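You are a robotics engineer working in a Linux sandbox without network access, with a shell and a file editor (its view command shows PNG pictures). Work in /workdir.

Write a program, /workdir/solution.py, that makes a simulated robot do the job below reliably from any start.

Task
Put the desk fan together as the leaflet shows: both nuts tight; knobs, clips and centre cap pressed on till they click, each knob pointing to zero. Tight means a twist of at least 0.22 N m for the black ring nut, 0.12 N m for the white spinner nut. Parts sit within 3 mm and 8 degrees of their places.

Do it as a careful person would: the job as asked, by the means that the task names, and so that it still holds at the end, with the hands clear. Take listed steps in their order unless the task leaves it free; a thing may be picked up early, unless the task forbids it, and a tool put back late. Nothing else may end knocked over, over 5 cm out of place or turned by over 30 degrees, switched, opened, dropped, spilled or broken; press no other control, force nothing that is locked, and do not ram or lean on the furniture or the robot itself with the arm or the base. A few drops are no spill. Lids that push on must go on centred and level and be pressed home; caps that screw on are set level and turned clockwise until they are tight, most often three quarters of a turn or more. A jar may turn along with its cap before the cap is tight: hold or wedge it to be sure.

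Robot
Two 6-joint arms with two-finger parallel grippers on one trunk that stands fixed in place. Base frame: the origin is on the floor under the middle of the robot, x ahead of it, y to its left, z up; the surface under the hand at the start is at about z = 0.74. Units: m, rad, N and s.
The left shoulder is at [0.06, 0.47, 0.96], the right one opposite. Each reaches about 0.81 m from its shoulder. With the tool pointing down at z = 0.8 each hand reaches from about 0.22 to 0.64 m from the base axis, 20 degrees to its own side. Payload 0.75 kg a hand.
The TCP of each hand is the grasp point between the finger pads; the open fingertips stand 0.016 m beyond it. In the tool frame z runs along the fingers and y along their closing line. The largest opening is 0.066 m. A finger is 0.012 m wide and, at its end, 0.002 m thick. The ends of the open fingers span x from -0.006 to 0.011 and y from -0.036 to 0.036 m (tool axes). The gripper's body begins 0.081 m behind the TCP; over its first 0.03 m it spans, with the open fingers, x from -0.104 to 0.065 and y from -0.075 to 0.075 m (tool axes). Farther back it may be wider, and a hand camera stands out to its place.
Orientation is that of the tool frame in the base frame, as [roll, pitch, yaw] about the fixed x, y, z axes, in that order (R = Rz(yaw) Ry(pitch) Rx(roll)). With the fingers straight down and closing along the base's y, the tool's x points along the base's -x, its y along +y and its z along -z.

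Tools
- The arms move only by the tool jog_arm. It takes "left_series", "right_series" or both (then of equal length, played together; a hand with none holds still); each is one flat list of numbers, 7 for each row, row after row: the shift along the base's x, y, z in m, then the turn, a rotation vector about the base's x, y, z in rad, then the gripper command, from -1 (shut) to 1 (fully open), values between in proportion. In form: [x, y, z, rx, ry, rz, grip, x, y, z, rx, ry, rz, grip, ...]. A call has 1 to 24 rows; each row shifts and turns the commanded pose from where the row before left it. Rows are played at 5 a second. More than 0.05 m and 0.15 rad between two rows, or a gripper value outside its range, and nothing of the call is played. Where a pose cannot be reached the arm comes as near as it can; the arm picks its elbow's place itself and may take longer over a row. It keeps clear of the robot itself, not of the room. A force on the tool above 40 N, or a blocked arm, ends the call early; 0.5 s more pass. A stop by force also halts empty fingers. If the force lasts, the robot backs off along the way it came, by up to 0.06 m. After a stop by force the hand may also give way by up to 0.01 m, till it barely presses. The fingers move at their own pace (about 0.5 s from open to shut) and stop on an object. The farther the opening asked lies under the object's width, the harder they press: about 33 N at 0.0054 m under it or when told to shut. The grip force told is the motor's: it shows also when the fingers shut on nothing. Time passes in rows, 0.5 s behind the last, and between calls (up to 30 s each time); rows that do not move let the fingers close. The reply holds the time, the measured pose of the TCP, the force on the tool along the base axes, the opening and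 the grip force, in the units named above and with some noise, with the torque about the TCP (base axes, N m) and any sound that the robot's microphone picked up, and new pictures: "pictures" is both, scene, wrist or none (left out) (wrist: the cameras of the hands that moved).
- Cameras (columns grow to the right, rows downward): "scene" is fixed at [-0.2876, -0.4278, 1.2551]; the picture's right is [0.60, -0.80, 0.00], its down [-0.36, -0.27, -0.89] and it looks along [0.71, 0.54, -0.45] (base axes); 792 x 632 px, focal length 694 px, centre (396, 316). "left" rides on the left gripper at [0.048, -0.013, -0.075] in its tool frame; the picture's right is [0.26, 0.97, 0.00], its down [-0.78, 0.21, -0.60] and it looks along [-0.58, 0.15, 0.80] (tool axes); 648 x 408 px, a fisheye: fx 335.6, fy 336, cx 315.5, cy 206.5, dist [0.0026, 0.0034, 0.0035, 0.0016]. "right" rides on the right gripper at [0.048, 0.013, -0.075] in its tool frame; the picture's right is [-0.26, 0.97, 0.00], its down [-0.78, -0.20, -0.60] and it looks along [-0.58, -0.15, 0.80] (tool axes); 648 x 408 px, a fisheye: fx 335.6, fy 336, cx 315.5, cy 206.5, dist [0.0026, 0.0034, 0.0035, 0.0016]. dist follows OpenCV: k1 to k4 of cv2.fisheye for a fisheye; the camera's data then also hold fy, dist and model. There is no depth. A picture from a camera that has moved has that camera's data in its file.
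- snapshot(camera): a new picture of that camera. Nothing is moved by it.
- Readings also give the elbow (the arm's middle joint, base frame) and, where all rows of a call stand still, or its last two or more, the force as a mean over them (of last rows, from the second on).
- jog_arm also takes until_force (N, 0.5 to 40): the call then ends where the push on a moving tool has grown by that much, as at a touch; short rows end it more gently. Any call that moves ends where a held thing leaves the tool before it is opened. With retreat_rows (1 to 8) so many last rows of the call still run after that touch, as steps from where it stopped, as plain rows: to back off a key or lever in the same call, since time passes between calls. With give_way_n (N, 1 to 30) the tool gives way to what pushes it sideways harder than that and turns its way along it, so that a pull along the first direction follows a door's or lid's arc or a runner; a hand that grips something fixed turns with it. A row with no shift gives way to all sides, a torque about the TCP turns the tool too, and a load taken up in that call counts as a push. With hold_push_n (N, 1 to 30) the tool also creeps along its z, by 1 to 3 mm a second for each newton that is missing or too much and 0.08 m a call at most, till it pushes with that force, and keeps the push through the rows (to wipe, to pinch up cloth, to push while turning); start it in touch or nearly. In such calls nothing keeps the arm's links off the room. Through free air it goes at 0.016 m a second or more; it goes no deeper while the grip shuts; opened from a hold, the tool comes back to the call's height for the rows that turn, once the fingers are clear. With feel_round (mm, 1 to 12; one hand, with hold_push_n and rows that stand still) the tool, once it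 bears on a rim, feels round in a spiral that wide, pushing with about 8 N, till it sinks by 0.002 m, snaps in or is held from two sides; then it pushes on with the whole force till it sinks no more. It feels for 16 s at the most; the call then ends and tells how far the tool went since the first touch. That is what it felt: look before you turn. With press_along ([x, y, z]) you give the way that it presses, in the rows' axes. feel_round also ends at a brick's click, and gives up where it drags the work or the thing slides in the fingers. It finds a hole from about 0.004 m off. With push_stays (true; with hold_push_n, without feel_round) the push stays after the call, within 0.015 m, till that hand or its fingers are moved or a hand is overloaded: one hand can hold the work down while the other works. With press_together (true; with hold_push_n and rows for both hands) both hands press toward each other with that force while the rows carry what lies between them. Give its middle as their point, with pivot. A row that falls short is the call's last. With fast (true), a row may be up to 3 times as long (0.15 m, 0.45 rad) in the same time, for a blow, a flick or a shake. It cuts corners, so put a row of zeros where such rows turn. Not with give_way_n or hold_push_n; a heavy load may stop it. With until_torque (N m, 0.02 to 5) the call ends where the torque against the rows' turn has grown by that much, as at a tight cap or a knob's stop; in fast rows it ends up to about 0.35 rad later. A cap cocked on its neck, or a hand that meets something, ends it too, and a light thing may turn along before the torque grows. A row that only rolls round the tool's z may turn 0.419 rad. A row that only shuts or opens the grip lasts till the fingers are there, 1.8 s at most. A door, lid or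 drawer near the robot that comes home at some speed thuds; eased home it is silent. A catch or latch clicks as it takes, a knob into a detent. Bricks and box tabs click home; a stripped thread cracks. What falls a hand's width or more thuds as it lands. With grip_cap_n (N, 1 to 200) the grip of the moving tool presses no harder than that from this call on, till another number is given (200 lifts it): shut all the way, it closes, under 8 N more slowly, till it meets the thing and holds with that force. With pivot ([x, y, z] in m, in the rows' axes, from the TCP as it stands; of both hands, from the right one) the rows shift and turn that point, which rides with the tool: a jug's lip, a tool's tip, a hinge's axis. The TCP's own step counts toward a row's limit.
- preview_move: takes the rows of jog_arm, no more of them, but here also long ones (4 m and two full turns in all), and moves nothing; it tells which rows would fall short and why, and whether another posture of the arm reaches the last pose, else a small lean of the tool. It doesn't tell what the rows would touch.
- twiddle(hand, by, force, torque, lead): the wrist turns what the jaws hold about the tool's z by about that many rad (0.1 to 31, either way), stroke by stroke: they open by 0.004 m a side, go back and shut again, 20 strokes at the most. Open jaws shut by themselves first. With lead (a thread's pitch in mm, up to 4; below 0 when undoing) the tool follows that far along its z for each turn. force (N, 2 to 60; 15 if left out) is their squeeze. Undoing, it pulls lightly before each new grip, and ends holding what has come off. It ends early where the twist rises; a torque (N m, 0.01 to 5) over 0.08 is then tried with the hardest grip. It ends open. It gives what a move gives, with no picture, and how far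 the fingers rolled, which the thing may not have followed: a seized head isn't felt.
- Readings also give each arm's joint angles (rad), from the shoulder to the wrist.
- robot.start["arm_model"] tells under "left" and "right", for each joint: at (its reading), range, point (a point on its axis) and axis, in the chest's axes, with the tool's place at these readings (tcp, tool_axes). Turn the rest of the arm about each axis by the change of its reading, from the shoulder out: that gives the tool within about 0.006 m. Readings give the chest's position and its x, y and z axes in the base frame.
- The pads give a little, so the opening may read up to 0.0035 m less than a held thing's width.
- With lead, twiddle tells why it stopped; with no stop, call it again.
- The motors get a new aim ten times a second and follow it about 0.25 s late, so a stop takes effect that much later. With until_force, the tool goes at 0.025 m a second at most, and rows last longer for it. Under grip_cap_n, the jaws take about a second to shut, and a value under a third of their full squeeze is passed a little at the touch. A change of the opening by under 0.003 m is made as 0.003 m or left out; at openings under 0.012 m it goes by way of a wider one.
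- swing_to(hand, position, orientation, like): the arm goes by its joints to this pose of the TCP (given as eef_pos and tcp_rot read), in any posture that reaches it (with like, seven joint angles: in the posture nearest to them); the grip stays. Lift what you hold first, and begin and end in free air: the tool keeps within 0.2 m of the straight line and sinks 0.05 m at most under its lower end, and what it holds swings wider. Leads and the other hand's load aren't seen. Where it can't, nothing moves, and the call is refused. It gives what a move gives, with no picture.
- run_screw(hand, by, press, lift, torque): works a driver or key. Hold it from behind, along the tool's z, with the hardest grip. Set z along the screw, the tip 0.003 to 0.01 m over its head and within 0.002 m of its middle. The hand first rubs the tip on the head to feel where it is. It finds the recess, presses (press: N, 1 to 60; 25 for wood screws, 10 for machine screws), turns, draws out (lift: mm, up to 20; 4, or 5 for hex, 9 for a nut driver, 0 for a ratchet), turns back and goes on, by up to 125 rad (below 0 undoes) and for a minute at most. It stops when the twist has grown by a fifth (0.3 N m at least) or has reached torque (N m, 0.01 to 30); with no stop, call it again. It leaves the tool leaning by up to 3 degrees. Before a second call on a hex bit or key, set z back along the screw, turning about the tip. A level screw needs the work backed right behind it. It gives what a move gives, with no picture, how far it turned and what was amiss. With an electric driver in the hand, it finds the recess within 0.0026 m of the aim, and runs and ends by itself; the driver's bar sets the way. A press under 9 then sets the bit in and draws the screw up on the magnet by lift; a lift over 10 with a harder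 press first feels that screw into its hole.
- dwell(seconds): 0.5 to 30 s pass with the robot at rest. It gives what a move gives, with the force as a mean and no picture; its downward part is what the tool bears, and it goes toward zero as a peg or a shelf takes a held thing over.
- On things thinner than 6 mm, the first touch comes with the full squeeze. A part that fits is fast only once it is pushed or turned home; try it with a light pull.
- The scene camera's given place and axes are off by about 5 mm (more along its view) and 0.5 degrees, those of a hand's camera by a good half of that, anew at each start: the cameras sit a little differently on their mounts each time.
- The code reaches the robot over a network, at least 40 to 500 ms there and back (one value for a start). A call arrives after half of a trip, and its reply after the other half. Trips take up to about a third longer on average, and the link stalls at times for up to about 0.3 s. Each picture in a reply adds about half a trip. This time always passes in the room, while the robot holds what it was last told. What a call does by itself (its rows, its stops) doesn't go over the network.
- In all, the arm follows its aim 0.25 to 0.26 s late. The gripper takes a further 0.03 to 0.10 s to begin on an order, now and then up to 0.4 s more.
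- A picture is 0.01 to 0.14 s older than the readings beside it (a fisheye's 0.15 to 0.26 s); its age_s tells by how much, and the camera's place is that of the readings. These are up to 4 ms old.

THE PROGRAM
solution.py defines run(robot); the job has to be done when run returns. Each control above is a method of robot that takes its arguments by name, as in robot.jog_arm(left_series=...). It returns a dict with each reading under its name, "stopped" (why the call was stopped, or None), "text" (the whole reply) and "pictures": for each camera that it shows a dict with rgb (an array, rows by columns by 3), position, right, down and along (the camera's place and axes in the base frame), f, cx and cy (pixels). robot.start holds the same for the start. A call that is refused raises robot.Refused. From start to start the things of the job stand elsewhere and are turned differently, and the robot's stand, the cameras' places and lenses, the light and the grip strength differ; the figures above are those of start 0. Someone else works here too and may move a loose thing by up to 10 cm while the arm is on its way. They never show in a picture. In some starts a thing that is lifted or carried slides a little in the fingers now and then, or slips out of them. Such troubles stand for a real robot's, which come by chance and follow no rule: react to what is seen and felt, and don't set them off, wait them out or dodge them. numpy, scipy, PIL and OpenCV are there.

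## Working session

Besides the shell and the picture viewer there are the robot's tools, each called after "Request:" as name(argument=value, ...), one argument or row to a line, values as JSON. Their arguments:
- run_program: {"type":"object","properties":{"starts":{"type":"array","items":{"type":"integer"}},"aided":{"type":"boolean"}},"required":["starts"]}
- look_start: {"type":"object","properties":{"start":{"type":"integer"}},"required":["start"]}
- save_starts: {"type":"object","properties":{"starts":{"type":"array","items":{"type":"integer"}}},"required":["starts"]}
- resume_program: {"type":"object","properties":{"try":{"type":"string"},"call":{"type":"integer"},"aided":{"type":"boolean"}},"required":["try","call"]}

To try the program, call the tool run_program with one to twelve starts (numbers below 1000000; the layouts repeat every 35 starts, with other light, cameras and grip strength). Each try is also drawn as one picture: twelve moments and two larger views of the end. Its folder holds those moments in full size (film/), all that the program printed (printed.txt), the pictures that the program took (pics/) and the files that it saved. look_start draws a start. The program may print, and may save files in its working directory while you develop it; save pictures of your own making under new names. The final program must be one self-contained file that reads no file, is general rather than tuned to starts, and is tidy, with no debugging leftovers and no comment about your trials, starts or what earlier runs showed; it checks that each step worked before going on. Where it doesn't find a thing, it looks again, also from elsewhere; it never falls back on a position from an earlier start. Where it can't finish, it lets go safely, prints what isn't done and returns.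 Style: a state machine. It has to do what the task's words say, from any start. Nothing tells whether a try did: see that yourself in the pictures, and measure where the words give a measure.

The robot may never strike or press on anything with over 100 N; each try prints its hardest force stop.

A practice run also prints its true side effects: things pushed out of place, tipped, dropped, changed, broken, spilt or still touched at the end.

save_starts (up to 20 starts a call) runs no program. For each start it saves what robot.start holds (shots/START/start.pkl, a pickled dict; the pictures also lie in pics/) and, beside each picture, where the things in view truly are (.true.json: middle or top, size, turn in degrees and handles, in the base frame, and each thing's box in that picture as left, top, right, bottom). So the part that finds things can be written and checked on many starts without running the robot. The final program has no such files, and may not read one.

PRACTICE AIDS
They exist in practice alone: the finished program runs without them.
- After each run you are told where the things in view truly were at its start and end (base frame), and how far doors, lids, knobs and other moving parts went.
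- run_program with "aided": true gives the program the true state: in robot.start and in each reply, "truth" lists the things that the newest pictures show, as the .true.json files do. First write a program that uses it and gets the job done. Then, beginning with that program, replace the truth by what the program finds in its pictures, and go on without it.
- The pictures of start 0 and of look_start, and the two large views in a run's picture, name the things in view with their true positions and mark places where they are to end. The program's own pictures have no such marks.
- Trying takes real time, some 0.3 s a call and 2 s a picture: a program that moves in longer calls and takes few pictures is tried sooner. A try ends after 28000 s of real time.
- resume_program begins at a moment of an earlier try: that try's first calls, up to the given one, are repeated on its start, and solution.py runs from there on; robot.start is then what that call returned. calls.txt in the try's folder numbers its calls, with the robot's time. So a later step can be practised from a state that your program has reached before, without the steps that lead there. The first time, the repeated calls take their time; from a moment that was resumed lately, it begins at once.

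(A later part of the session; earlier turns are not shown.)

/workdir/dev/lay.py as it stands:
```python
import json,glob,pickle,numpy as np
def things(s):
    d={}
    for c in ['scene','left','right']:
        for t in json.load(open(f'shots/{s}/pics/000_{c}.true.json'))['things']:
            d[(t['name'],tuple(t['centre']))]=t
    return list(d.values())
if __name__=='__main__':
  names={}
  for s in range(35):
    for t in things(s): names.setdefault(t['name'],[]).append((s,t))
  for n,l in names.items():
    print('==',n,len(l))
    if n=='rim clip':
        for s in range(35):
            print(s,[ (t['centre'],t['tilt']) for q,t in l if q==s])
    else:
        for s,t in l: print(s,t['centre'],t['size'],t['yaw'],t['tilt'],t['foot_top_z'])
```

View /workdir/view/grid0.jpg

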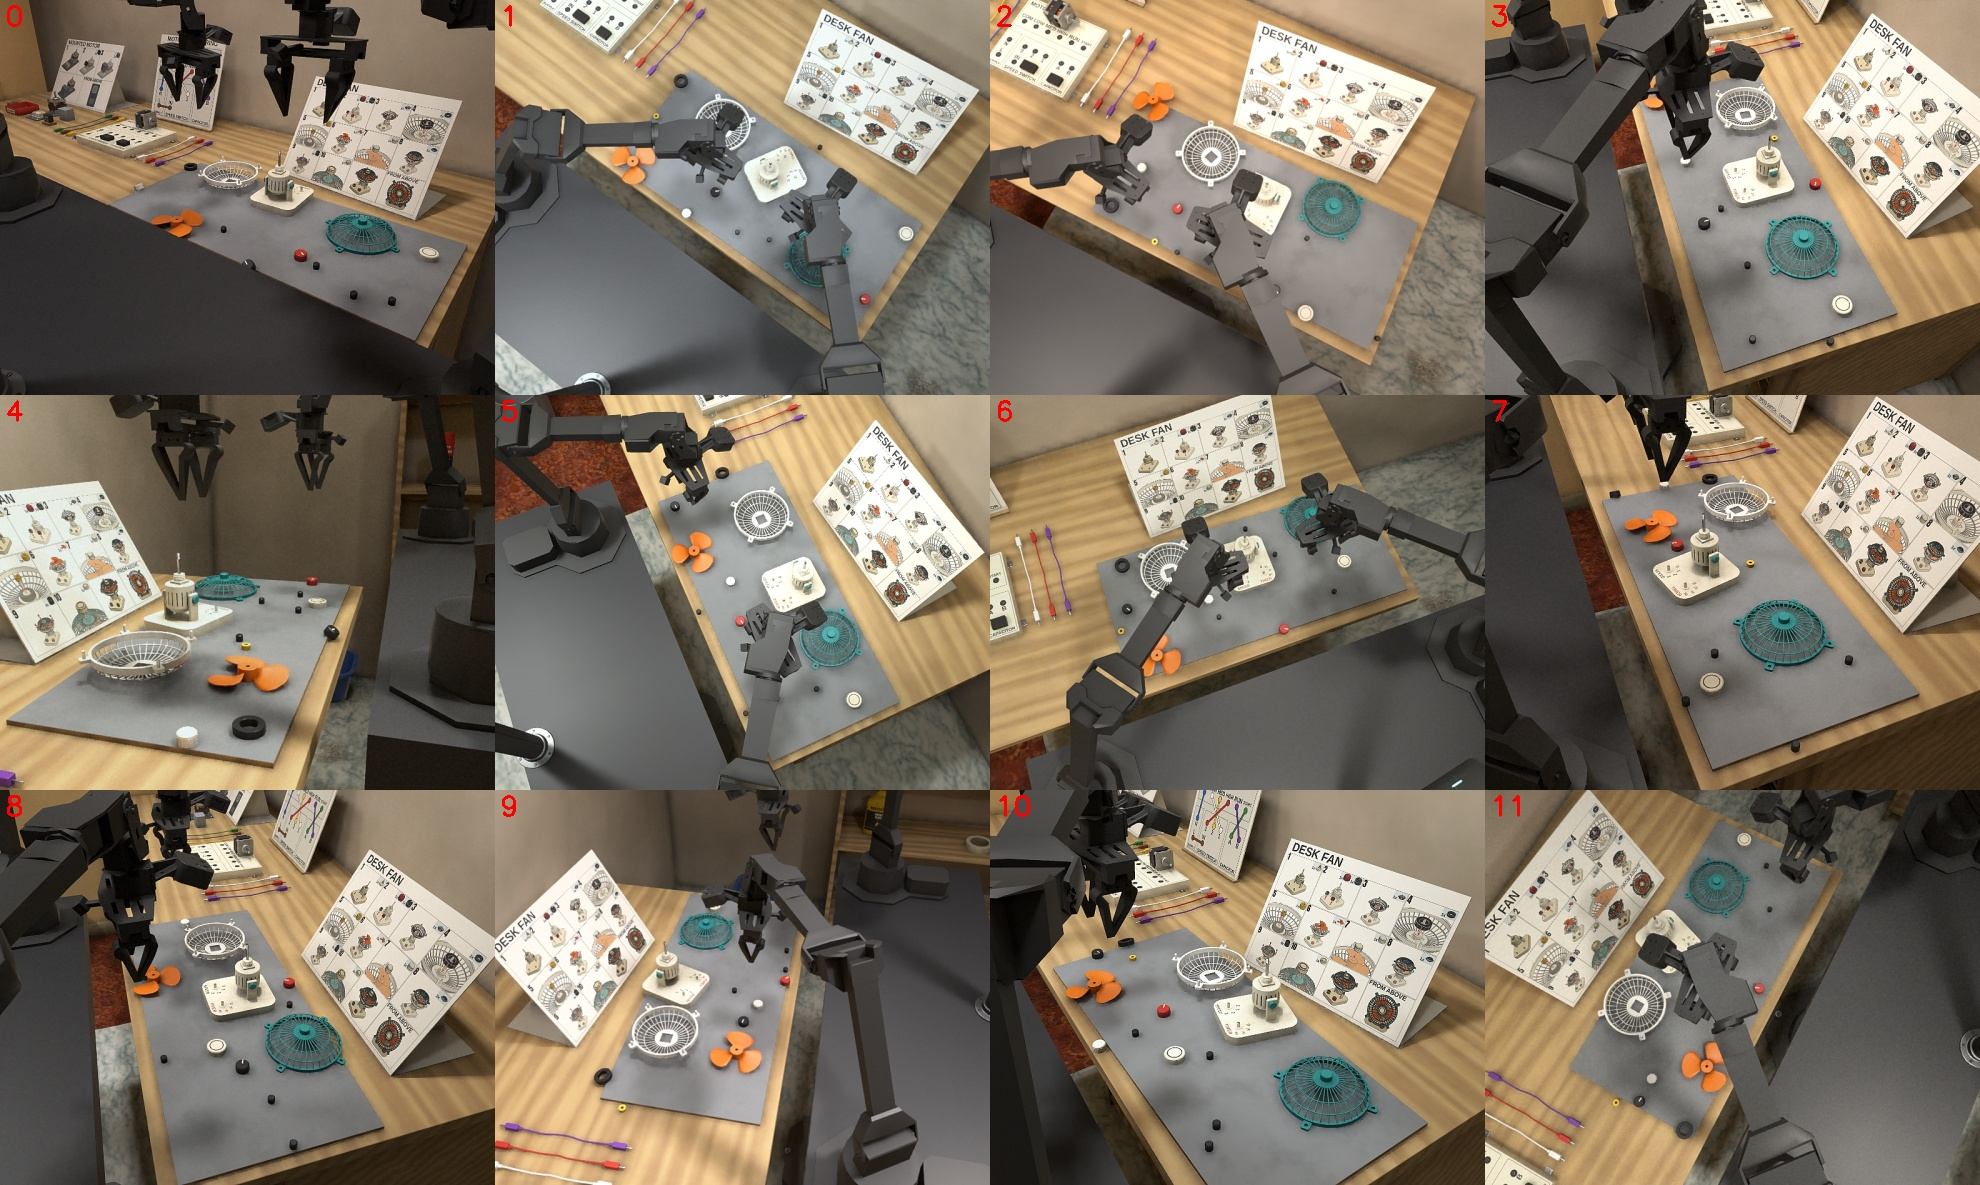

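View /workdir/view/grid1.jpg

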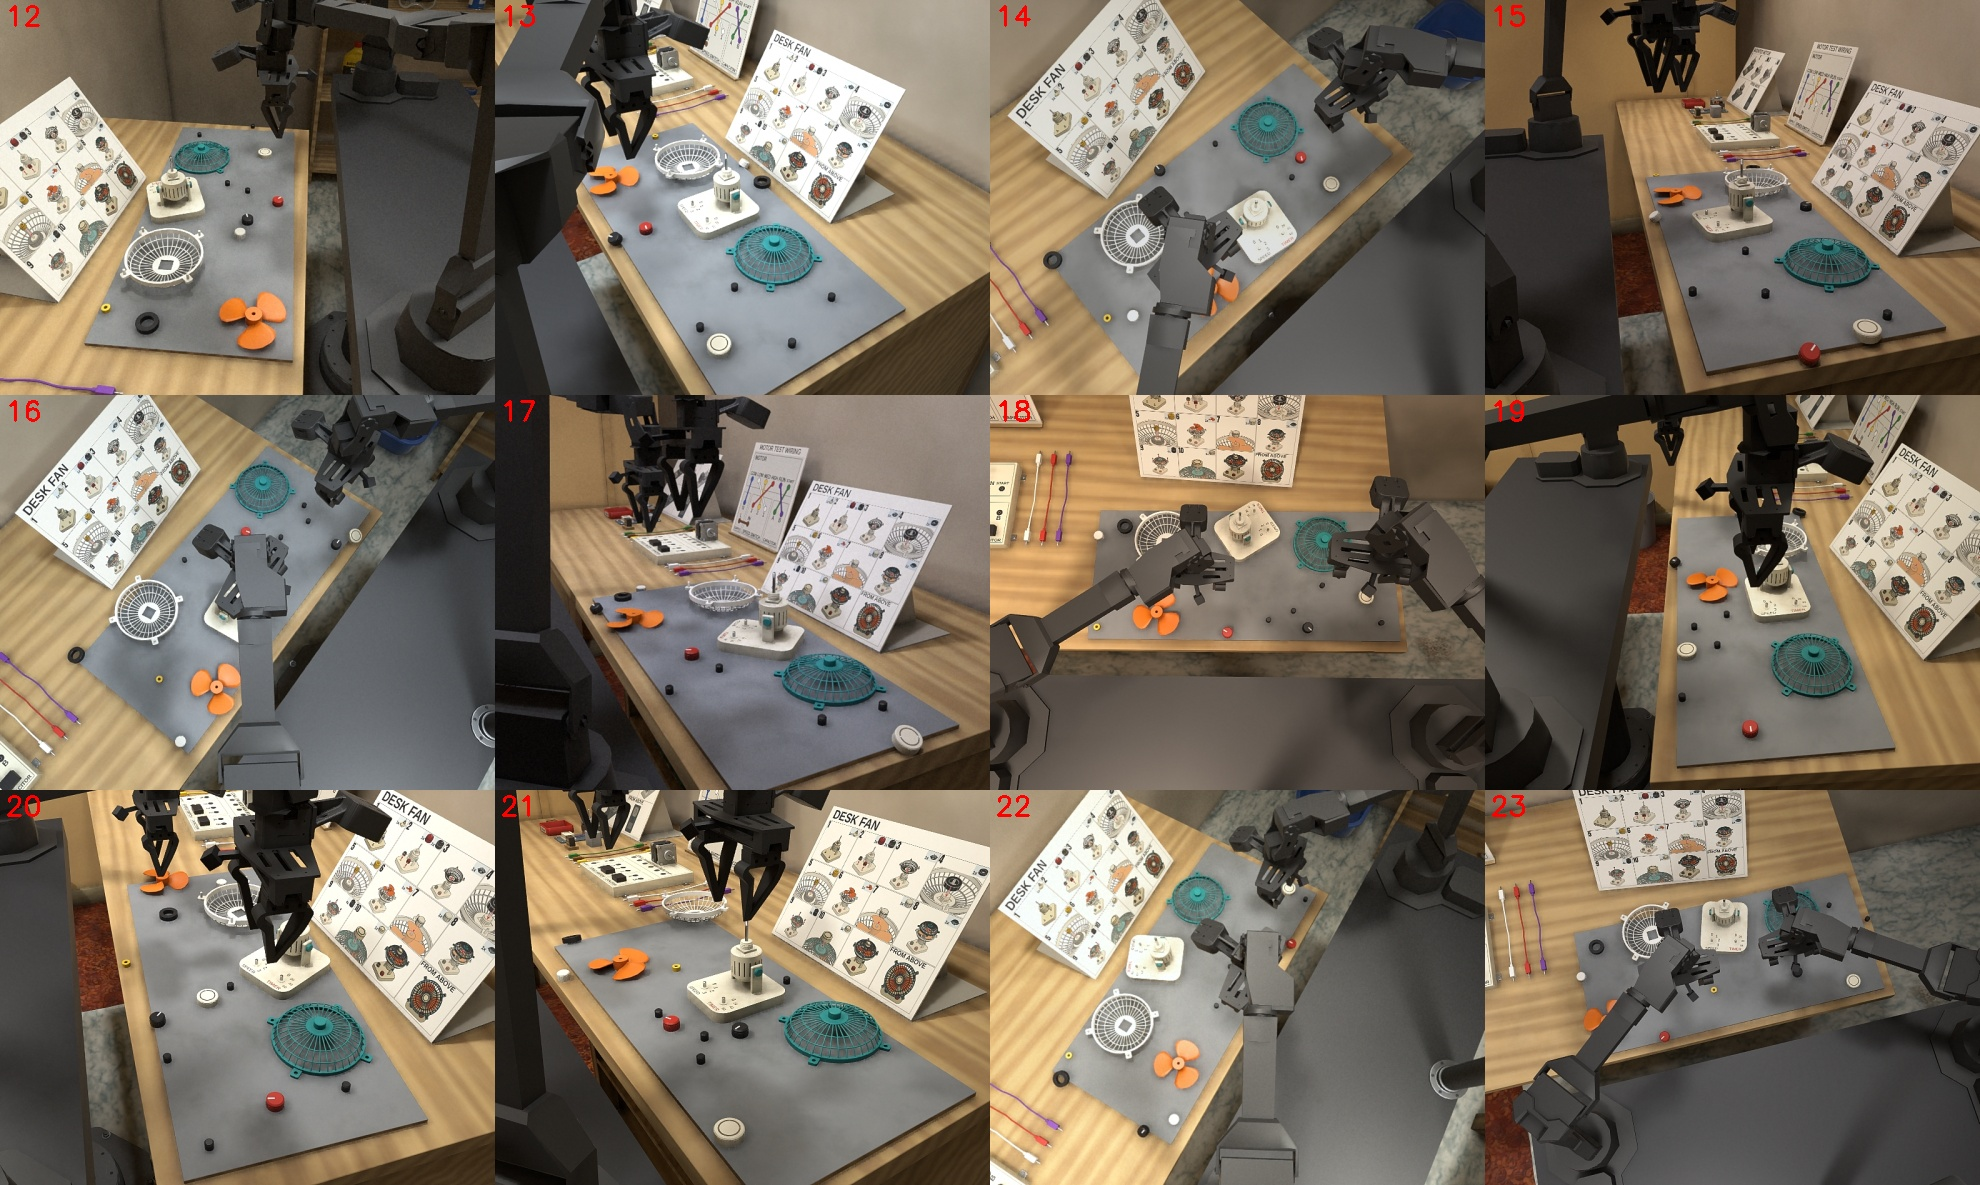

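View /workdir/view/grid2.jpg

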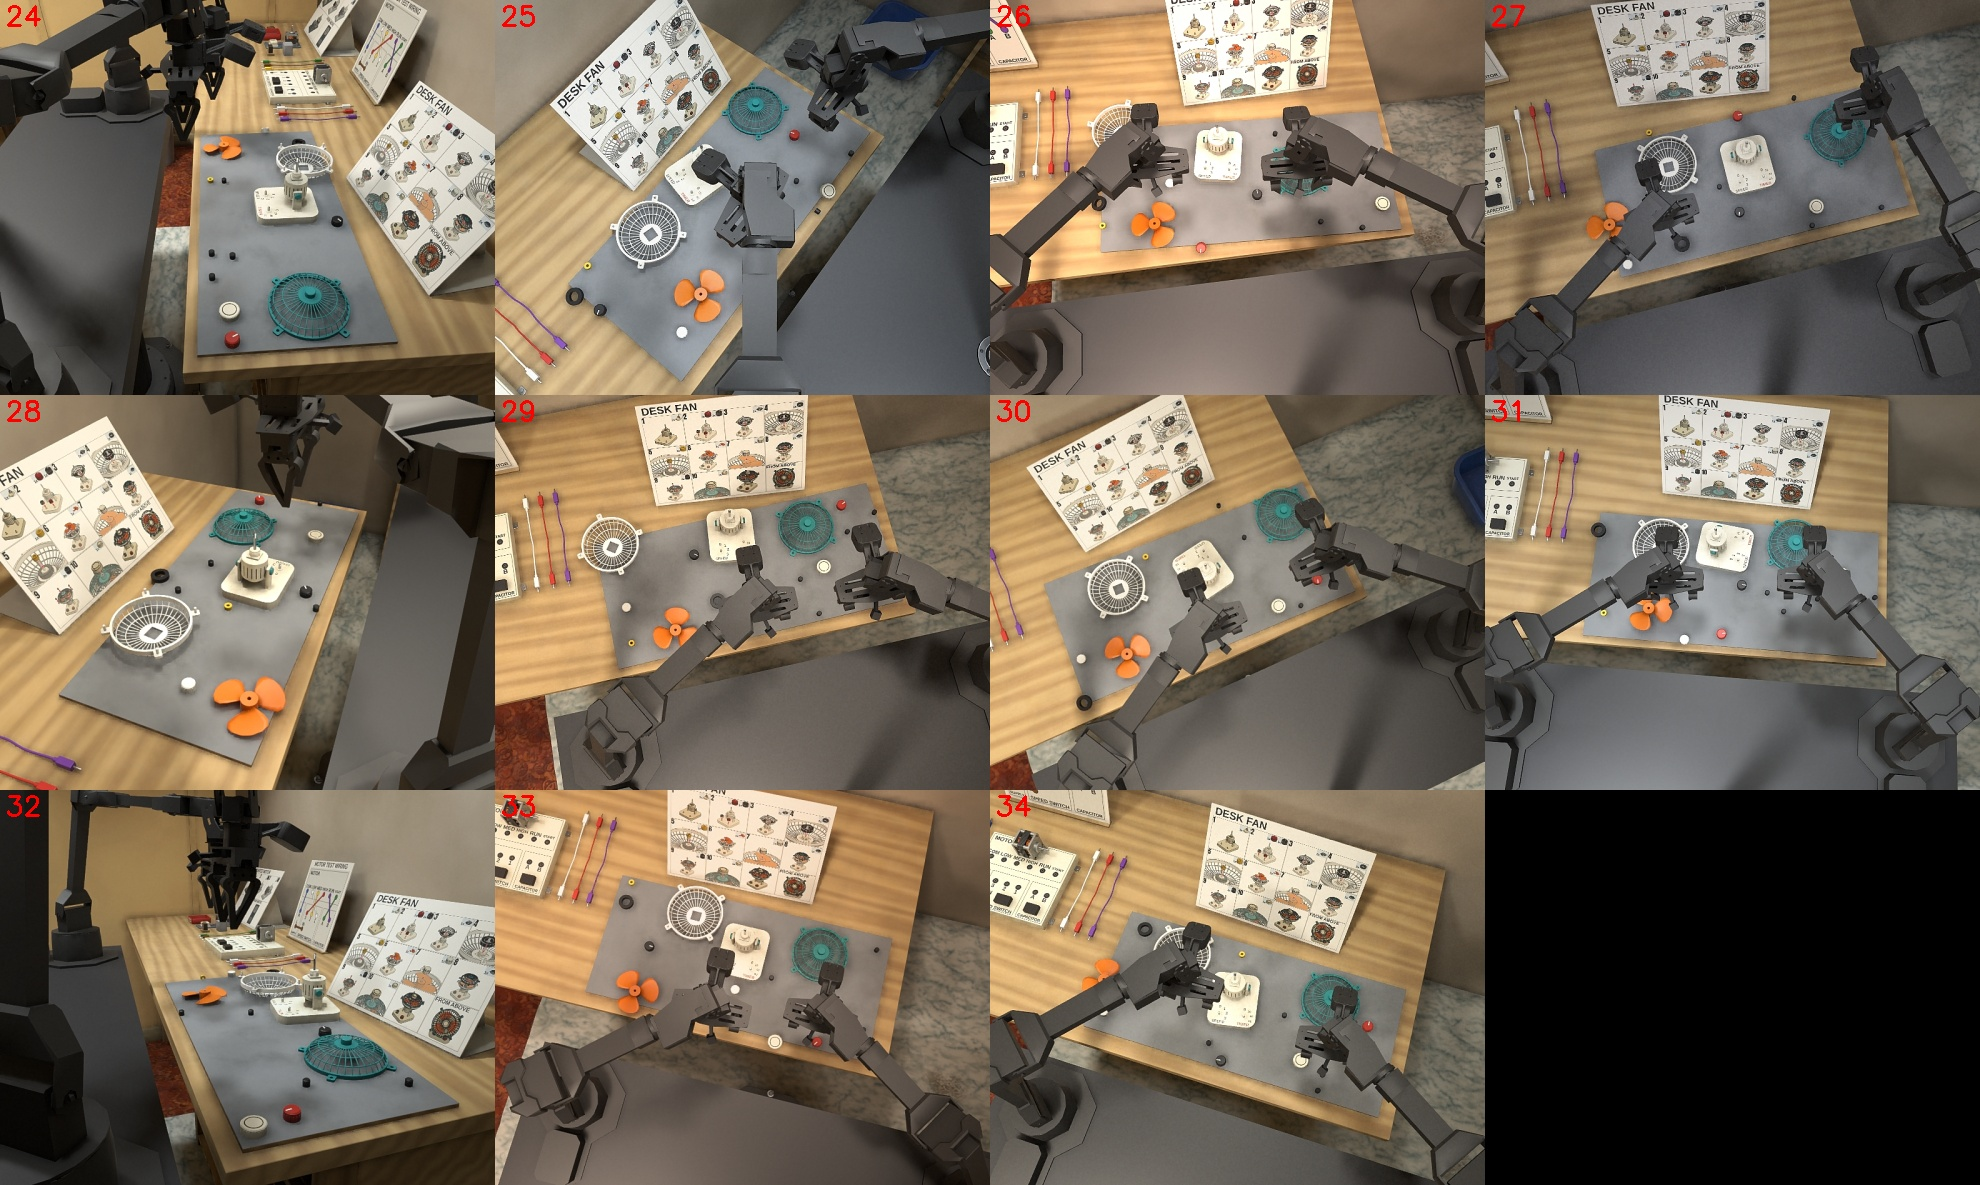

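```bash
cd /workdir; python3 - <<'E'
import sys; sys.path.insert(0,'dev')
from lay import things
import numpy as np
short={'desk fan stand':'ST','small white guard':'WG','hub spacer':'SP','small orange propeller':'PR','small teal guard':'TG','black speed knob':'BK','red timer knob':'RK','black ring nut':'RN','white spinner nut':'SN','rim clip':'c','centre cap':'CAP'}
for s in range(35):
    out=[]
    for t in things(s):
        if t['name'] in short and t['name']!='desk fan stand':
            c=t['centre']; x=f"{short[t['name']]}({int(c[0]*100)},{int(c[1]*100)})"
            if t['tilt']>2: x+=f"T{t['tilt']}"
            elif t['foot_top_z'][0]<0.745: x+='low'
            out.append(x)
    print(s,' '.join(out))
for s in range(35):
    for t in things(s):
        if t['name'] in('leaflet','purple plug'): print(s,t)
E
```

```text
0 WG(56,26) SP(26,30)low PR(30,21) TG(52,-14) BK(27,-1)T31 RK(36,-7) RN(57,43) SN(38,44)T30 c(35,11) c(35,-12) c(31,-21) c(34,-27) CAP(52,-28)
1 WG(52,16) SP(44,34) PR(30,30) TG(37,-24) BK(36,7) RK(36,-40) RN(56,35) SN(27,10) c(64,-8)low c(30,-3) c(34,-11) c(59,-17) CAP(56,-40)
2 WG(54,2) SP(27,4) PR(62,24)T11 TG(56,-32) BK(30,-27) RK(37,3) RN(31,19) SN(43,17) c(27,-1) c(31,-55)low c(45,-29) c(29,-17) CAP(28,-36)
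3 WG(52,17) SP(56,7) PR(34,32) TG(51,-24) BK(33,-12) RK(60,-9) RN(55,35)T20 SN(33,6) c(48,-44)low c(37,-9) c(34,-40) c(38,-25) CAP(53,-39)
4 WG(53,35) SP(40,23) PR(35,34) TG(55,-10) BK(27,12)T34 RK(36,-21) RN(32,48) SN(38,52) c(35,1) c(42,19) c(44,-3) c(37,-10) CAP(32,-4)
5 WG(52,36) SP(39,50) PR(31,34) TG(54,-2) BK(31,50) RK(34,11) RN(48,55)T15 SN(36,22) c(25,18)low c(45,-12) c(34,-11) c(26,-11)low CAP(52,-19)
6 WG(54,15) SP(42,32) PR(32,26) TG(56,-27) BK(48,29) RK(28,-7) RN(60,27) SN(43,8) c(49,-13) c(37,7) c(59,-8) c(33,-24) CAP(40,-30)
7 WG(56,17) SP(50,-3) PR(35,17) TG(47,-23) BK(30,35)T29 RK(38,8) RN(55,33) SN(43,34) c(55,-33) c(34,-23) c(39,-44)low c(27,-31) CAP(32,-29)
8 WG(48,36) SP(28,44) PR(31,27) TG(57,-2) BK(43,-5) RK(61,16) RN(32,54)T17 SN(43,50) c(46,-23) c(58,9) c(46,-13) c(29,1) CAP(40,1)
9 WG(53,15) SP(57,35)low PR(36,16) TG(53,-25) BK(36,7) RK(28,-8) RN(63,28)T15 SN(33,1) c(37,-40) c(40,-3) c(28,-13) c(29,-21) CAP(53,-37)
10 WG(55,10) SP(43,27) PR(31,19) TG(54,-29) BK(37,32) RK(40,4) RN(45,35)T18 SN(26,2)low c(33,1) c(31,-28) c(34,-26) c(42,-11) CAP(36,-8)
11 WG(55,27) SP(48,50)low PR(32,32) TG(53,-10) BK(43,47) RK(30,9) RN(30,48) SN(43,41) c(37,-24) c(44,-22) c(37,-11) c(34,-22) CAP(53,-26)
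12 WG(52,27) SP(60,39) PR(33,39) TG(54,-13) BK(38,12) RK(31,4) RN(51,41) SN(39,16) c(45,-1) c(57,-25) c(39,0) c(42,-34)low CAP(37,-17)
13 WG(51,23) SP(50,41) PR(33,29) TG(51,-11) BK(27,8)T29 RK(33,8) RN(62,9) SN(63,18)T36 c(53,-25) c(31,-19) c(40,-14) c(41,-29) CAP(31,-23)
14 WG(54,17) SP(44,33) PR(33,13) TG(54,-23) BK(63,3) RK(42,-24) RN(62,35) SN(40,28) c(50,5) c(44,-40) c(40,-19) c(59,-11) CAP(33,-24)
15 WG(53,25) SP(30,45)low PR(33,26) TG(53,-13) BK(60,11) RK(41,-34)T26 RN(57,41) SN(27,15)T32 c(41,-5) c(40,-20) c(29,-16) c(55,-30) CAP(50,-32)
16 WG(56,24) SP(43,35) PR(31,27) TG(55,-21) BK(29,-19) RK(50,-7) RN(63,43)T16 SN(30,42) c(43,-24) c(58,8) c(42,-12) c(39,-20) CAP(27,-24)T20
17 WG(53,20) SP(62,10) PR(31,19) TG(53,-20) BK(26,30)T24 RK(36,-1) RN(34,35) SN(39,40)low c(38,-8) c(55,-31) c(28,-12) c(45,-30) CAP(52,-39)T25
18 WG(52,15) SP(30,31) PR(34,16) TG(52,-25) BK(30,-21) RK(28,-1) RN(57,26) SN(54,33) c(32,-11) c(41,-25) c(34,-17) c(31,-39) CAP(38,-36)
19 WG(52,16) PR(35,0) TG(53,-24) BK(26,10)T35 RK(40,-38) RN(61,34)T16 SN(44,34) c(31,-13) c(38,-9) c(36,-18) c(29,-31) CAP(30,-20)
20 WG(52,16) SP(26,6)low PR(38,35) TG(54,-23) BK(29,-11) RK(43,-33) RN(37,20) SN(51,29) c(54,-33) c(43,-6) c(29,-20) c(32,-37) CAP(39,-8)
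21 WG(62,32) SP(45,10) PR(36,16) TG(55,-23) BK(43,-15) RK(35,-7) RN(32,34)T17 SN(26,19)low c(35,-3) c(34,-18) c(59,-5) c(38,-13) CAP(30,-32)
22 WG(53,25) SP(61,38) PR(36,26) TG(56,-15) BK(34,44)T33 RK(26,-16)T24 RN(59,44)T21 SN(30,38) c(37,-1) c(31,3) c(35,9) c(29,-30) CAP(35,-30)
23 WG(56,23) SP(36,11) PR(34,39) TG(52,-14) BK(36,-11) RK(27,26) RN(56,39) SN(48,44) c(41,-26) c(47,-34)low c(53,-25) c(42,-9) CAP(30,-25)
24 WG(55,22) SP(29,18) PR(34,35) TG(47,-24) BK(59,-1) RK(33,-31) RN(56,36) SN(47,45)T28 c(29,-9) c(33,17) c(34,-10) c(29,-16) CAP(32,-25)
25 WG(55,23) SP(62,37) PR(36,26) TG(56,-20) BK(52,43) RK(43,-20) RN(59,44)T16 SN(34,35) c(35,-10) c(28,-25) c(26,-7)T90 c(39,-1) CAP(27,-12)T22
26 WG(62,28) SP(36,34) PR(35,21) TG(46,-19) BK(40,-6) RK(27,9)T25 RN(42,35)T19 SN(46,16) c(64,-19)low c(27,-32) c(30,-21) c(57,-13) CAP(33,-38)
27 WG(53,5) SP(64,8)low PR(41,23) TG(51,-40) BK(36,-9) RK(62,-15) RN(32,6) SN(30,21) c(44,-6) c(28,-27) c(64,-32)low c(28,-46) CAP(33,-29)
28 WG(55,21) SP(44,9) PR(33,30) TG(52,-20) BK(31,0) RK(52,-33) RN(62,4) SN(43,30) c(56,8) c(27,3) c(37,-38) c(53,-3) CAP(34,-21)
29 WG(59,40) SP(32,40) PR(34,28) TG(54,-12) BK(52,19) RK(58,-23) RN(39,15) SN(42,39) c(54,-31) c(29,-9) c(50,-23) c(40,-7) CAP(42,-14)
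30 WG(53,25) SP(59,15) PR(36,29) TG(55,-24) BK(37,2) RK(34,-24) RN(29,44)T17 SN(40,41) c(29,-17) c(65,-9)T180 c(35,-30) c(53,-11) CAP(31,-12)
31 WG(52,16) SP(32,29) PR(34,17) TG(55,-20) BK(43,-6) RK(29,-2) RN(56,34) SN(27,7) c(37,-18) c(41,-27) c(42,-42) c(41,-13) CAP(48,-33)
32 WG(53,26) SP(40,46)T90 PR(36,27) TG(53,-15) BK(54,-4) RK(36,-28) RN(61,42) SN(48,44) c(28,17) c(44,12) c(58,-26) c(42,-21) CAP(30,-30)
33 WG(61,33) SP(66,53) PR(37,44) TG(58,-2) BK(49,43) RK(34,-6) RN(60,53) SN(43,17) c(41,-17) c(39,22) c(63,-17) c(49,9) CAP(32,4)T20
34 WG(54,32) SP(60,17) PR(42,50) TG(54,-8) BK(30,13) RK(50,-19) RN(59,45) SN(33,46) c(47,1) c(34,18) c(30,-11) c(35,-11) CAP(36,-5)
2 {'name': 'purple plug', 'centre': [0.543, 0.341, 0.746], 'size': [0.012, 0.012, 0.05], 'yaw': 90.0, 'tilt': 90, 'foot_top_z': [0.74, 0.752]}
4 {'name': 'leaflet', 'centre': [0.798, 0.156, 0.873], 'size': [0.42, 0.193, 0.265], 'yaw': -93.0, 'tilt': 0, 'foot_top_z': [0.74, 1.005], 'box': [374, 235, 624, 460]}
13 {'name': 'leaflet', 'centre': [0.761, 0.113, 0.873], 'size': [0.42, 0.193, 0.265], 'yaw': -89.0, 'tilt': 0, 'foot_top_z': [0.74, 1.005], 'box': [391, 227, 593, 437]}
26 {'name': 'purple plug', 'centre': [0.543, 0.441, 0.746], 'size': [0.012, 0.012, 0.05], 'yaw': 90.0, 'tilt': 90, 'foot_top_z': [0.74, 0.752], 'box': [691, 138, 698, 153]}
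27 {'name': 'purple plug', 'centre': [0.543, 0.341, 0.746], 'size': [0.012, 0.012, 0.05], 'yaw': 90.0, 'tilt': 90, 'foot_top_z': [0.74, 0.752]}
```

```bash
cd /workdir; cat > solution.py <<'E'
import numpy as np, os, time
from scipy.spatial.transform import Rotation as Rot
def rot(r,h): return Rot.from_euler('xyz',r[h+'_tcp_rot']).as_matrix()
DOWN=np.diag([-1.,1,-1])
def run(robot):
    print(os.getcwd(), os.listdir('.'), [m for m in dir(robot) if not m.startswith('_')])
    r=robot.start
    h='left'
    cam=np.array([0.048,-0.013,-0.075])
    n=np.array([-0.265,0,0.125]); n/=np.linalg.norm(n)
    for z in (0.95,0.87,0.80):
        for y in (0.27,0.17,0.07,-0.03):
            x=0.665+(z-0.74)*0.125/0.265
            R=Rot.from_euler('y',-0.45).as_matrix()@DOWN
            look=np.array([-0.70,0.10,0.70])
            look/=np.linalg.norm(look)
            c=np.array([x,y,z])-R@look*0.17
            p=c-R@cam
            if z<0.85:
                R=Rot.from_euler('y',-0.1).as_matrix()@DOWN
                c=np.array([x,y,z])-R@look*0.23
                p=c-R@cam
            try:
                t=time.time()
                r=robot.swing_to(hand=h,position=list(p),orientation=list(Rot.from_matrix(R).as_euler('xyz')))
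                print(p,time.time()-t,r['text'])
                r=robot.snapshot(camera=h)
                print(r['text'], list(r.keys()))
            except robot.Refused as e: print('refused',p,e)
E
```

```text
(no output)
```

Request:
run_program(
  starts=[13],
  aided=true,
)

```text
start 13: the program ran to its end; ended at 11 s after 17 calls; force stops 0; side effects: none; picture: runs/004_start13/film.png
truly, at the start (base frame, m): desk fan stand middle [0.485, 0.05, 0.82], turned -90.0 degrees; small white guard middle [0.51, 0.238, 0.772], turned -10.0 degrees; hub spacer middle [0.503, 0.415, 0.752], turned -178.0 degrees; small orange propeller middle [0.335, 0.291, 0.758], turned 102.0 degrees; small teal guard middle [0.51, -0.116, 0.77], turned -174.0 degrees; black speed knob middle [0.27, 0.087, 0.753], turned 30.0 degrees; red timer knob middle [0.333, 0.08, 0.756], turned 169.0 degrees; black ring nut middle [0.624, 0.09, 0.753], turned 103.0 degrees; white spinner nut middle [0.633, 0.18, 0.753], turned 73.0 degrees; rim clip middle [0.532, -0.257, 0.754], turned -50.0 degrees; rim clip middle [0.311, -0.191, 0.754], turned -66.0 degrees; rim clip middle [0.403, -0.148, 0.754], turned -134.0 degrees; rim clip middle [0.418, -0.295, 0.754], turned 86.0 degrees; centre cap middle [0.319, -0.239, 0.755], turned 161.0 degrees; grey work board middle [0.452, 0.05, 0.744], turned -90.0 degrees; leaflet middle [0.761, 0.113, 0.873], turned -89.0 degrees
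truly, at the end (base frame, m): desk fan stand middle [0.485, 0.05, 0.82], turned -90.0 degrees; small white guard middle [0.51, 0.238, 0.772], turned -10.0 degrees; hub spacer middle [0.503, 0.415, 0.752], turned -178.0 degrees; small orange propeller middle [0.335, 0.291, 0.758], turned 102.0 degrees; small teal guard middle [0.51, -0.116, 0.77], turned -174.0 degrees; black speed knob middle [0.27, 0.087, 0.753], turned 30.0 degrees; red timer knob middle [0.333, 0.08, 0.756], turned 169.0 degrees; black ring nut middle [0.624, 0.09, 0.753], turned 103.0 degrees; white spinner nut middle [0.633, 0.18, 0.753], turned 73.0 degrees; rim clip middle [0.532, -0.257, 0.754], turned -50.0 degrees; rim clip middle [0.311, -0.191, 0.754], turned -66.0 degrees; rim clip middle [0.403, -0.148, 0.754], turned -134.0 degrees; rim clip middle [0.418, -0.295, 0.754], turned 86.0 degrees; centre cap middle [0.319, -0.239, 0.755], turned 161.0 degrees; leaflet middle [0.761, 0.113, 0.873], turned -89.0 degrees; grey work board middle [0.452, 0.05, 0.744], turned -90.0 degrees
elbow: [0.2999, 0.3211, 1.0769]
right_eef_pos: [0.2609, -0.1234, 1.0955]
right_tcp_rot: [-3.129, -0.009, -3.138]
right_contact_force: [-0.2, -1.2, -2.0]
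right_torque: [0.1, -0.05, -0.01]
right_finger_gap: 0.0659
right_gripper_force: 0.0
right_joint angles: [1.045, 0.164, 0.0, 1.241, 0.002, 1.751, 1.042]
right_elbow: [0.1139, -0.3768, 1.246]
chest position: [-0.0001, 0.0002, 0.96]
chest axes: [[1.0, 0.0, 0.0], [0.0, 1.0, 0.0], [0.0, 0.0, 1.0]]
taken ['stopped', 'text', 'taken', 'truth', 'pictures']
refused [0.64244995 0.06591436 0.87901618] it found no way there; nothing moved
refused [ 0.64244995 -0.03408564  0.87901618] it found no way there; nothing moved
[0.57139273 0.25988413 0.87501524] 0.6720130443572998 time_s: 8.2
left_eef_pos: [0.5697, 0.2621, 0.8545]
left_tcp_rot: [3.128, 0.07, -3.138]
left_contact_force: [12.4, -5.1, -2.5]
left_torque: [-0.03, -0.21, -0.02]
left_finger_gap: 0.0659
left_gripper_force: 0.1
left_joint angles: [0.401, 0.763, 0.0, 1.086, -0.044, 1.237, 0.419]
left_elbow: [0.29, 0.3721, 1.1361]
right_eef_pos: [0.261, -0.1233, 1.0956]
right_tcp_rot: [-3.129, -0.009, -3.138]
right_contact_force: [-1.0, -1.7, -2.4]
right_torque: [0.12, -0.03, 0.03]
right_finger_gap: 0.0659
right_gripper_force: 0.1
right_joint angles: [1.045, 0.164, 0.0, 1.241, 0.002, 1.752, 1.042]
right_elbow: [0.1139, -0.3768, 1.246]
chest position: [-0.0001, 0.0002, 0.96]
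chest axes: [[1.0, 0.0, 0.0], [0.0, 1.0, 0.0], [0.0, 0.0, 1.0]]
taken ['stopped', 'text', 'taken', 'truth', 'pictures']
[0.57139273 0.15988413 0.87501524] 0.7610409259796143 time_s: 9.8
left_eef_pos: [0.5673, 0.1595, 0.8654]
left_tcp_rot: [3.135, 0.082, 3.138]
left_contact_force: [-13.1, 9.2, -1.4]
left_torque: [-0.19, -0.13, 0.01]
left_finger_gap: 0.0659
left_gripper_force: 0.0
left_joint angles: [0.565, 0.979, 0.0, 0.637, -0.049, 1.461, 0.565]
left_elbow: [0.298, 0.3189, 1.0781]
right_eef_pos: [0.261, -0.1233, 1.0956]
right_tcp_rot: [-3.129, -0.009, -3.138]
right_contact_force: [0.5, -1.9, -1.7]
right_torque: [0.06, -0.02, 0.01]
right_finger_gap: 0.0659
right_gripper_force: 0.1
right_joint angles: [1.045, 0.164, 0.0, 1.241, 0.002, 1.752, 1.042]
right_elbow: [0.1139, -0.3768, 1.246]
chest position: [-0.0001, 0.0002, 0.96]
chest axes: [[1.0, 0.0, 0.0], [0.0, 1.0, 0.0], [0.0, 0.0, 1.0]]
taken ['stopped', 'text', 'taken', 'truth', 'pictures']
refused [0.57139273 0.05988413 0.87501524] it found no way there; nothing moved
refused [ 0.57139273 -0.04011587  0.87501524] it found no way there; nothing moved
```

```bash
cd /workdir; ls runs/004_start13 runs/004_start13/pics; cat runs/004_start13/calls.txt; grep -v -E "^(right_|chest|left_(tor|fing|grip|elb))" runs/004_start13/printed.txt | cut -c1-400
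```

```text
runs/004_start13:
calls.txt
film
film.png
pics
printed.txt
solution.py

runs/004_start13/pics:
000_left.json
000_left.png
000_right.json
000_right.png
000_scene.json
000_scene.png
002_left.json
002_left.png
007_left.json
007_left.png
010_left.json
010_left.png
014_left.json
014_left.png
016_left.json
016_left.png
1 1.9 s swing_to
2 2.1 s snapshot
3 4.3 s swing_to
4 4.5 s snapshot
5 6.0 s swing_to
6 6.2 s snapshot
7 8.2 s swing_to
8 8.3 s snapshot
9 9.8 s swing_to
10 10.1 s snapshot
/workdir/runs/004_start13 ['.link', 'solution.py', 'printed.txt', 'pics'] ['Refused', 'start']
[0.6801858  0.26591436 0.95901618] 0.91184401512146 time_s: 1.9
left_eef_pos: [0.6765, 0.2678, 0.9471]
left_tcp_rot: [3.14, 0.417, -3.14]
left_contact_force: [-14.7, 5.3, -2.2]
left_joint angles: [0.361, 0.92, 0.0, 0.534, -0.152, 1.299, 0.375]
taken ['stopped', 'text', 'taken', 'truth', 'pictures']
refused [0.6801858  0.16591436 0.95901618] it found no way there; nothing moved
refused [0.6801858  0.06591436 0.95901618] it found no way there; nothing moved
refused [ 0.6801858  -0.03408564  0.95901618] it found no way there; nothing moved
[0.64244995 0.26591436 0.87901618] 0.7381999492645264 time_s: 4.3
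left_eef_pos: [0.6386, 0.2684, 0.854]
left_tcp_rot: [3.122, 0.405, 3.138]
left_contact_force: [13.9, -5.5, -2.0]
left_joint angles: [0.389, 0.789, 0.0, 1.093, -0.213, 0.901, 0.492]
taken ['stopped', 'text', 'taken', 'truth', 'pictures']
[0.64244995 0.16591436 0.87901618] 0.7021791934967041 time_s: 6.0
left_eef_pos: [0.6377, 0.1651, 0.868]
left_tcp_rot: [3.131, 0.429, 3.131]
left_contact_force: [-13.5, 8.5, -0.7]
left_joint angles: [0.553, 0.984, 0.0, 0.677, -0.25, 1.126, 0.611]
taken ['stopped', 'text', 'taken', 'truth', 'pictures']
refused [0.64244995 0.06591436 0.87901618] it found no way there; nothing moved
refused [ 0.64244995 -0.03408564  0.87901618] it found no way there; nothing moved
[0.57139273 0.25988413 0.87501524] 0.6720130443572998 time_s: 8.2
left_eef_pos: [0.5697, 0.2621, 0.8545]
left_tcp_rot: [3.128, 0.07, -3.138]
left_contact_force: [12.4, -5.1, -2.5]
left_joint angles: [0.401, 0.763, 0.0, 1.086, -0.044, 1.237, 0.419]
taken ['stopped', 'text', 'taken', 'truth', 'pictures']
[0.57139273 0.15988413 0.87501524] 0.7610409259796143 time_s: 9.8
left_eef_pos: [0.5673, 0.1595, 0.8654]
left_tcp_rot: [3.135, 0.082, 3.138]
left_contact_force: [-13.1, 9.2, -1.4]
left_joint angles: [0.565, 0.979, 0.0, 0.637, -0.049, 1.461, 0.565]
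taken ['stopped', 'text', 'taken', 'truth', 'pictures']
refused [0.57139273 0.05988413 0.87501524] it found no way there; nothing moved
refused [ 0.57139273 -0.04011587  0.87501524] it found no way there; nothing moved
```

View /workdir/runs/004_start13/film.png

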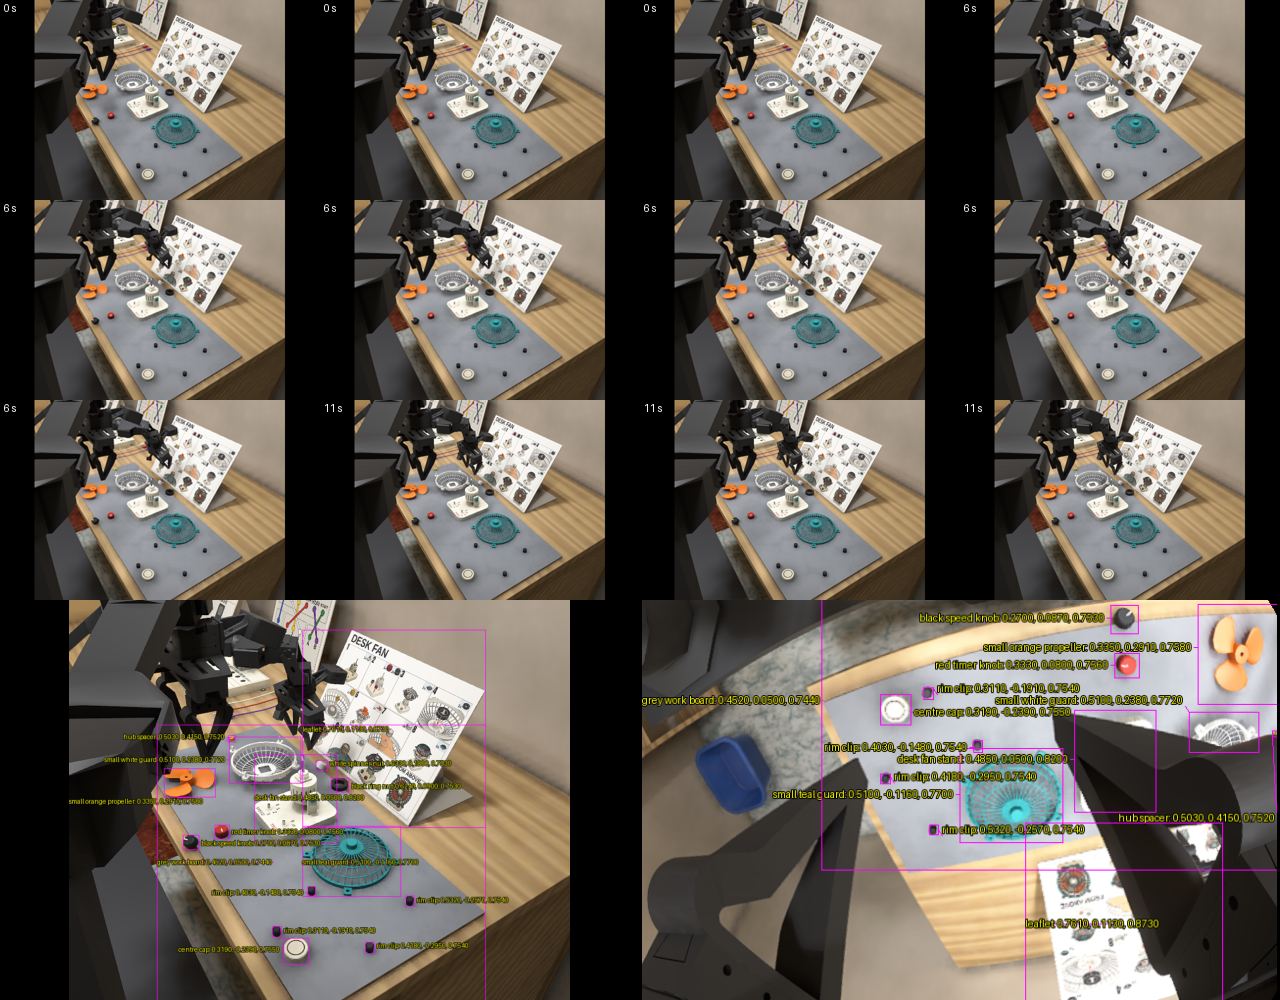

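```bash
cd /workdir; python3 -c "
import cv2,numpy as np
ims=[cv2.imread(f'runs/004_start13/pics/{k:03d}_left.png')[::-1,::-1] for k in (2,7,10,16)]
g=np.vstack([np.hstack(ims[:2]),np.hstack(ims[2:])])
cv2.imwrite('view/a.png',cv2.resize(g,None,fx=1.4,fy=1.4,interpolation=cv2.INTER_CUBIC))
"
```

```text
(no output)
```

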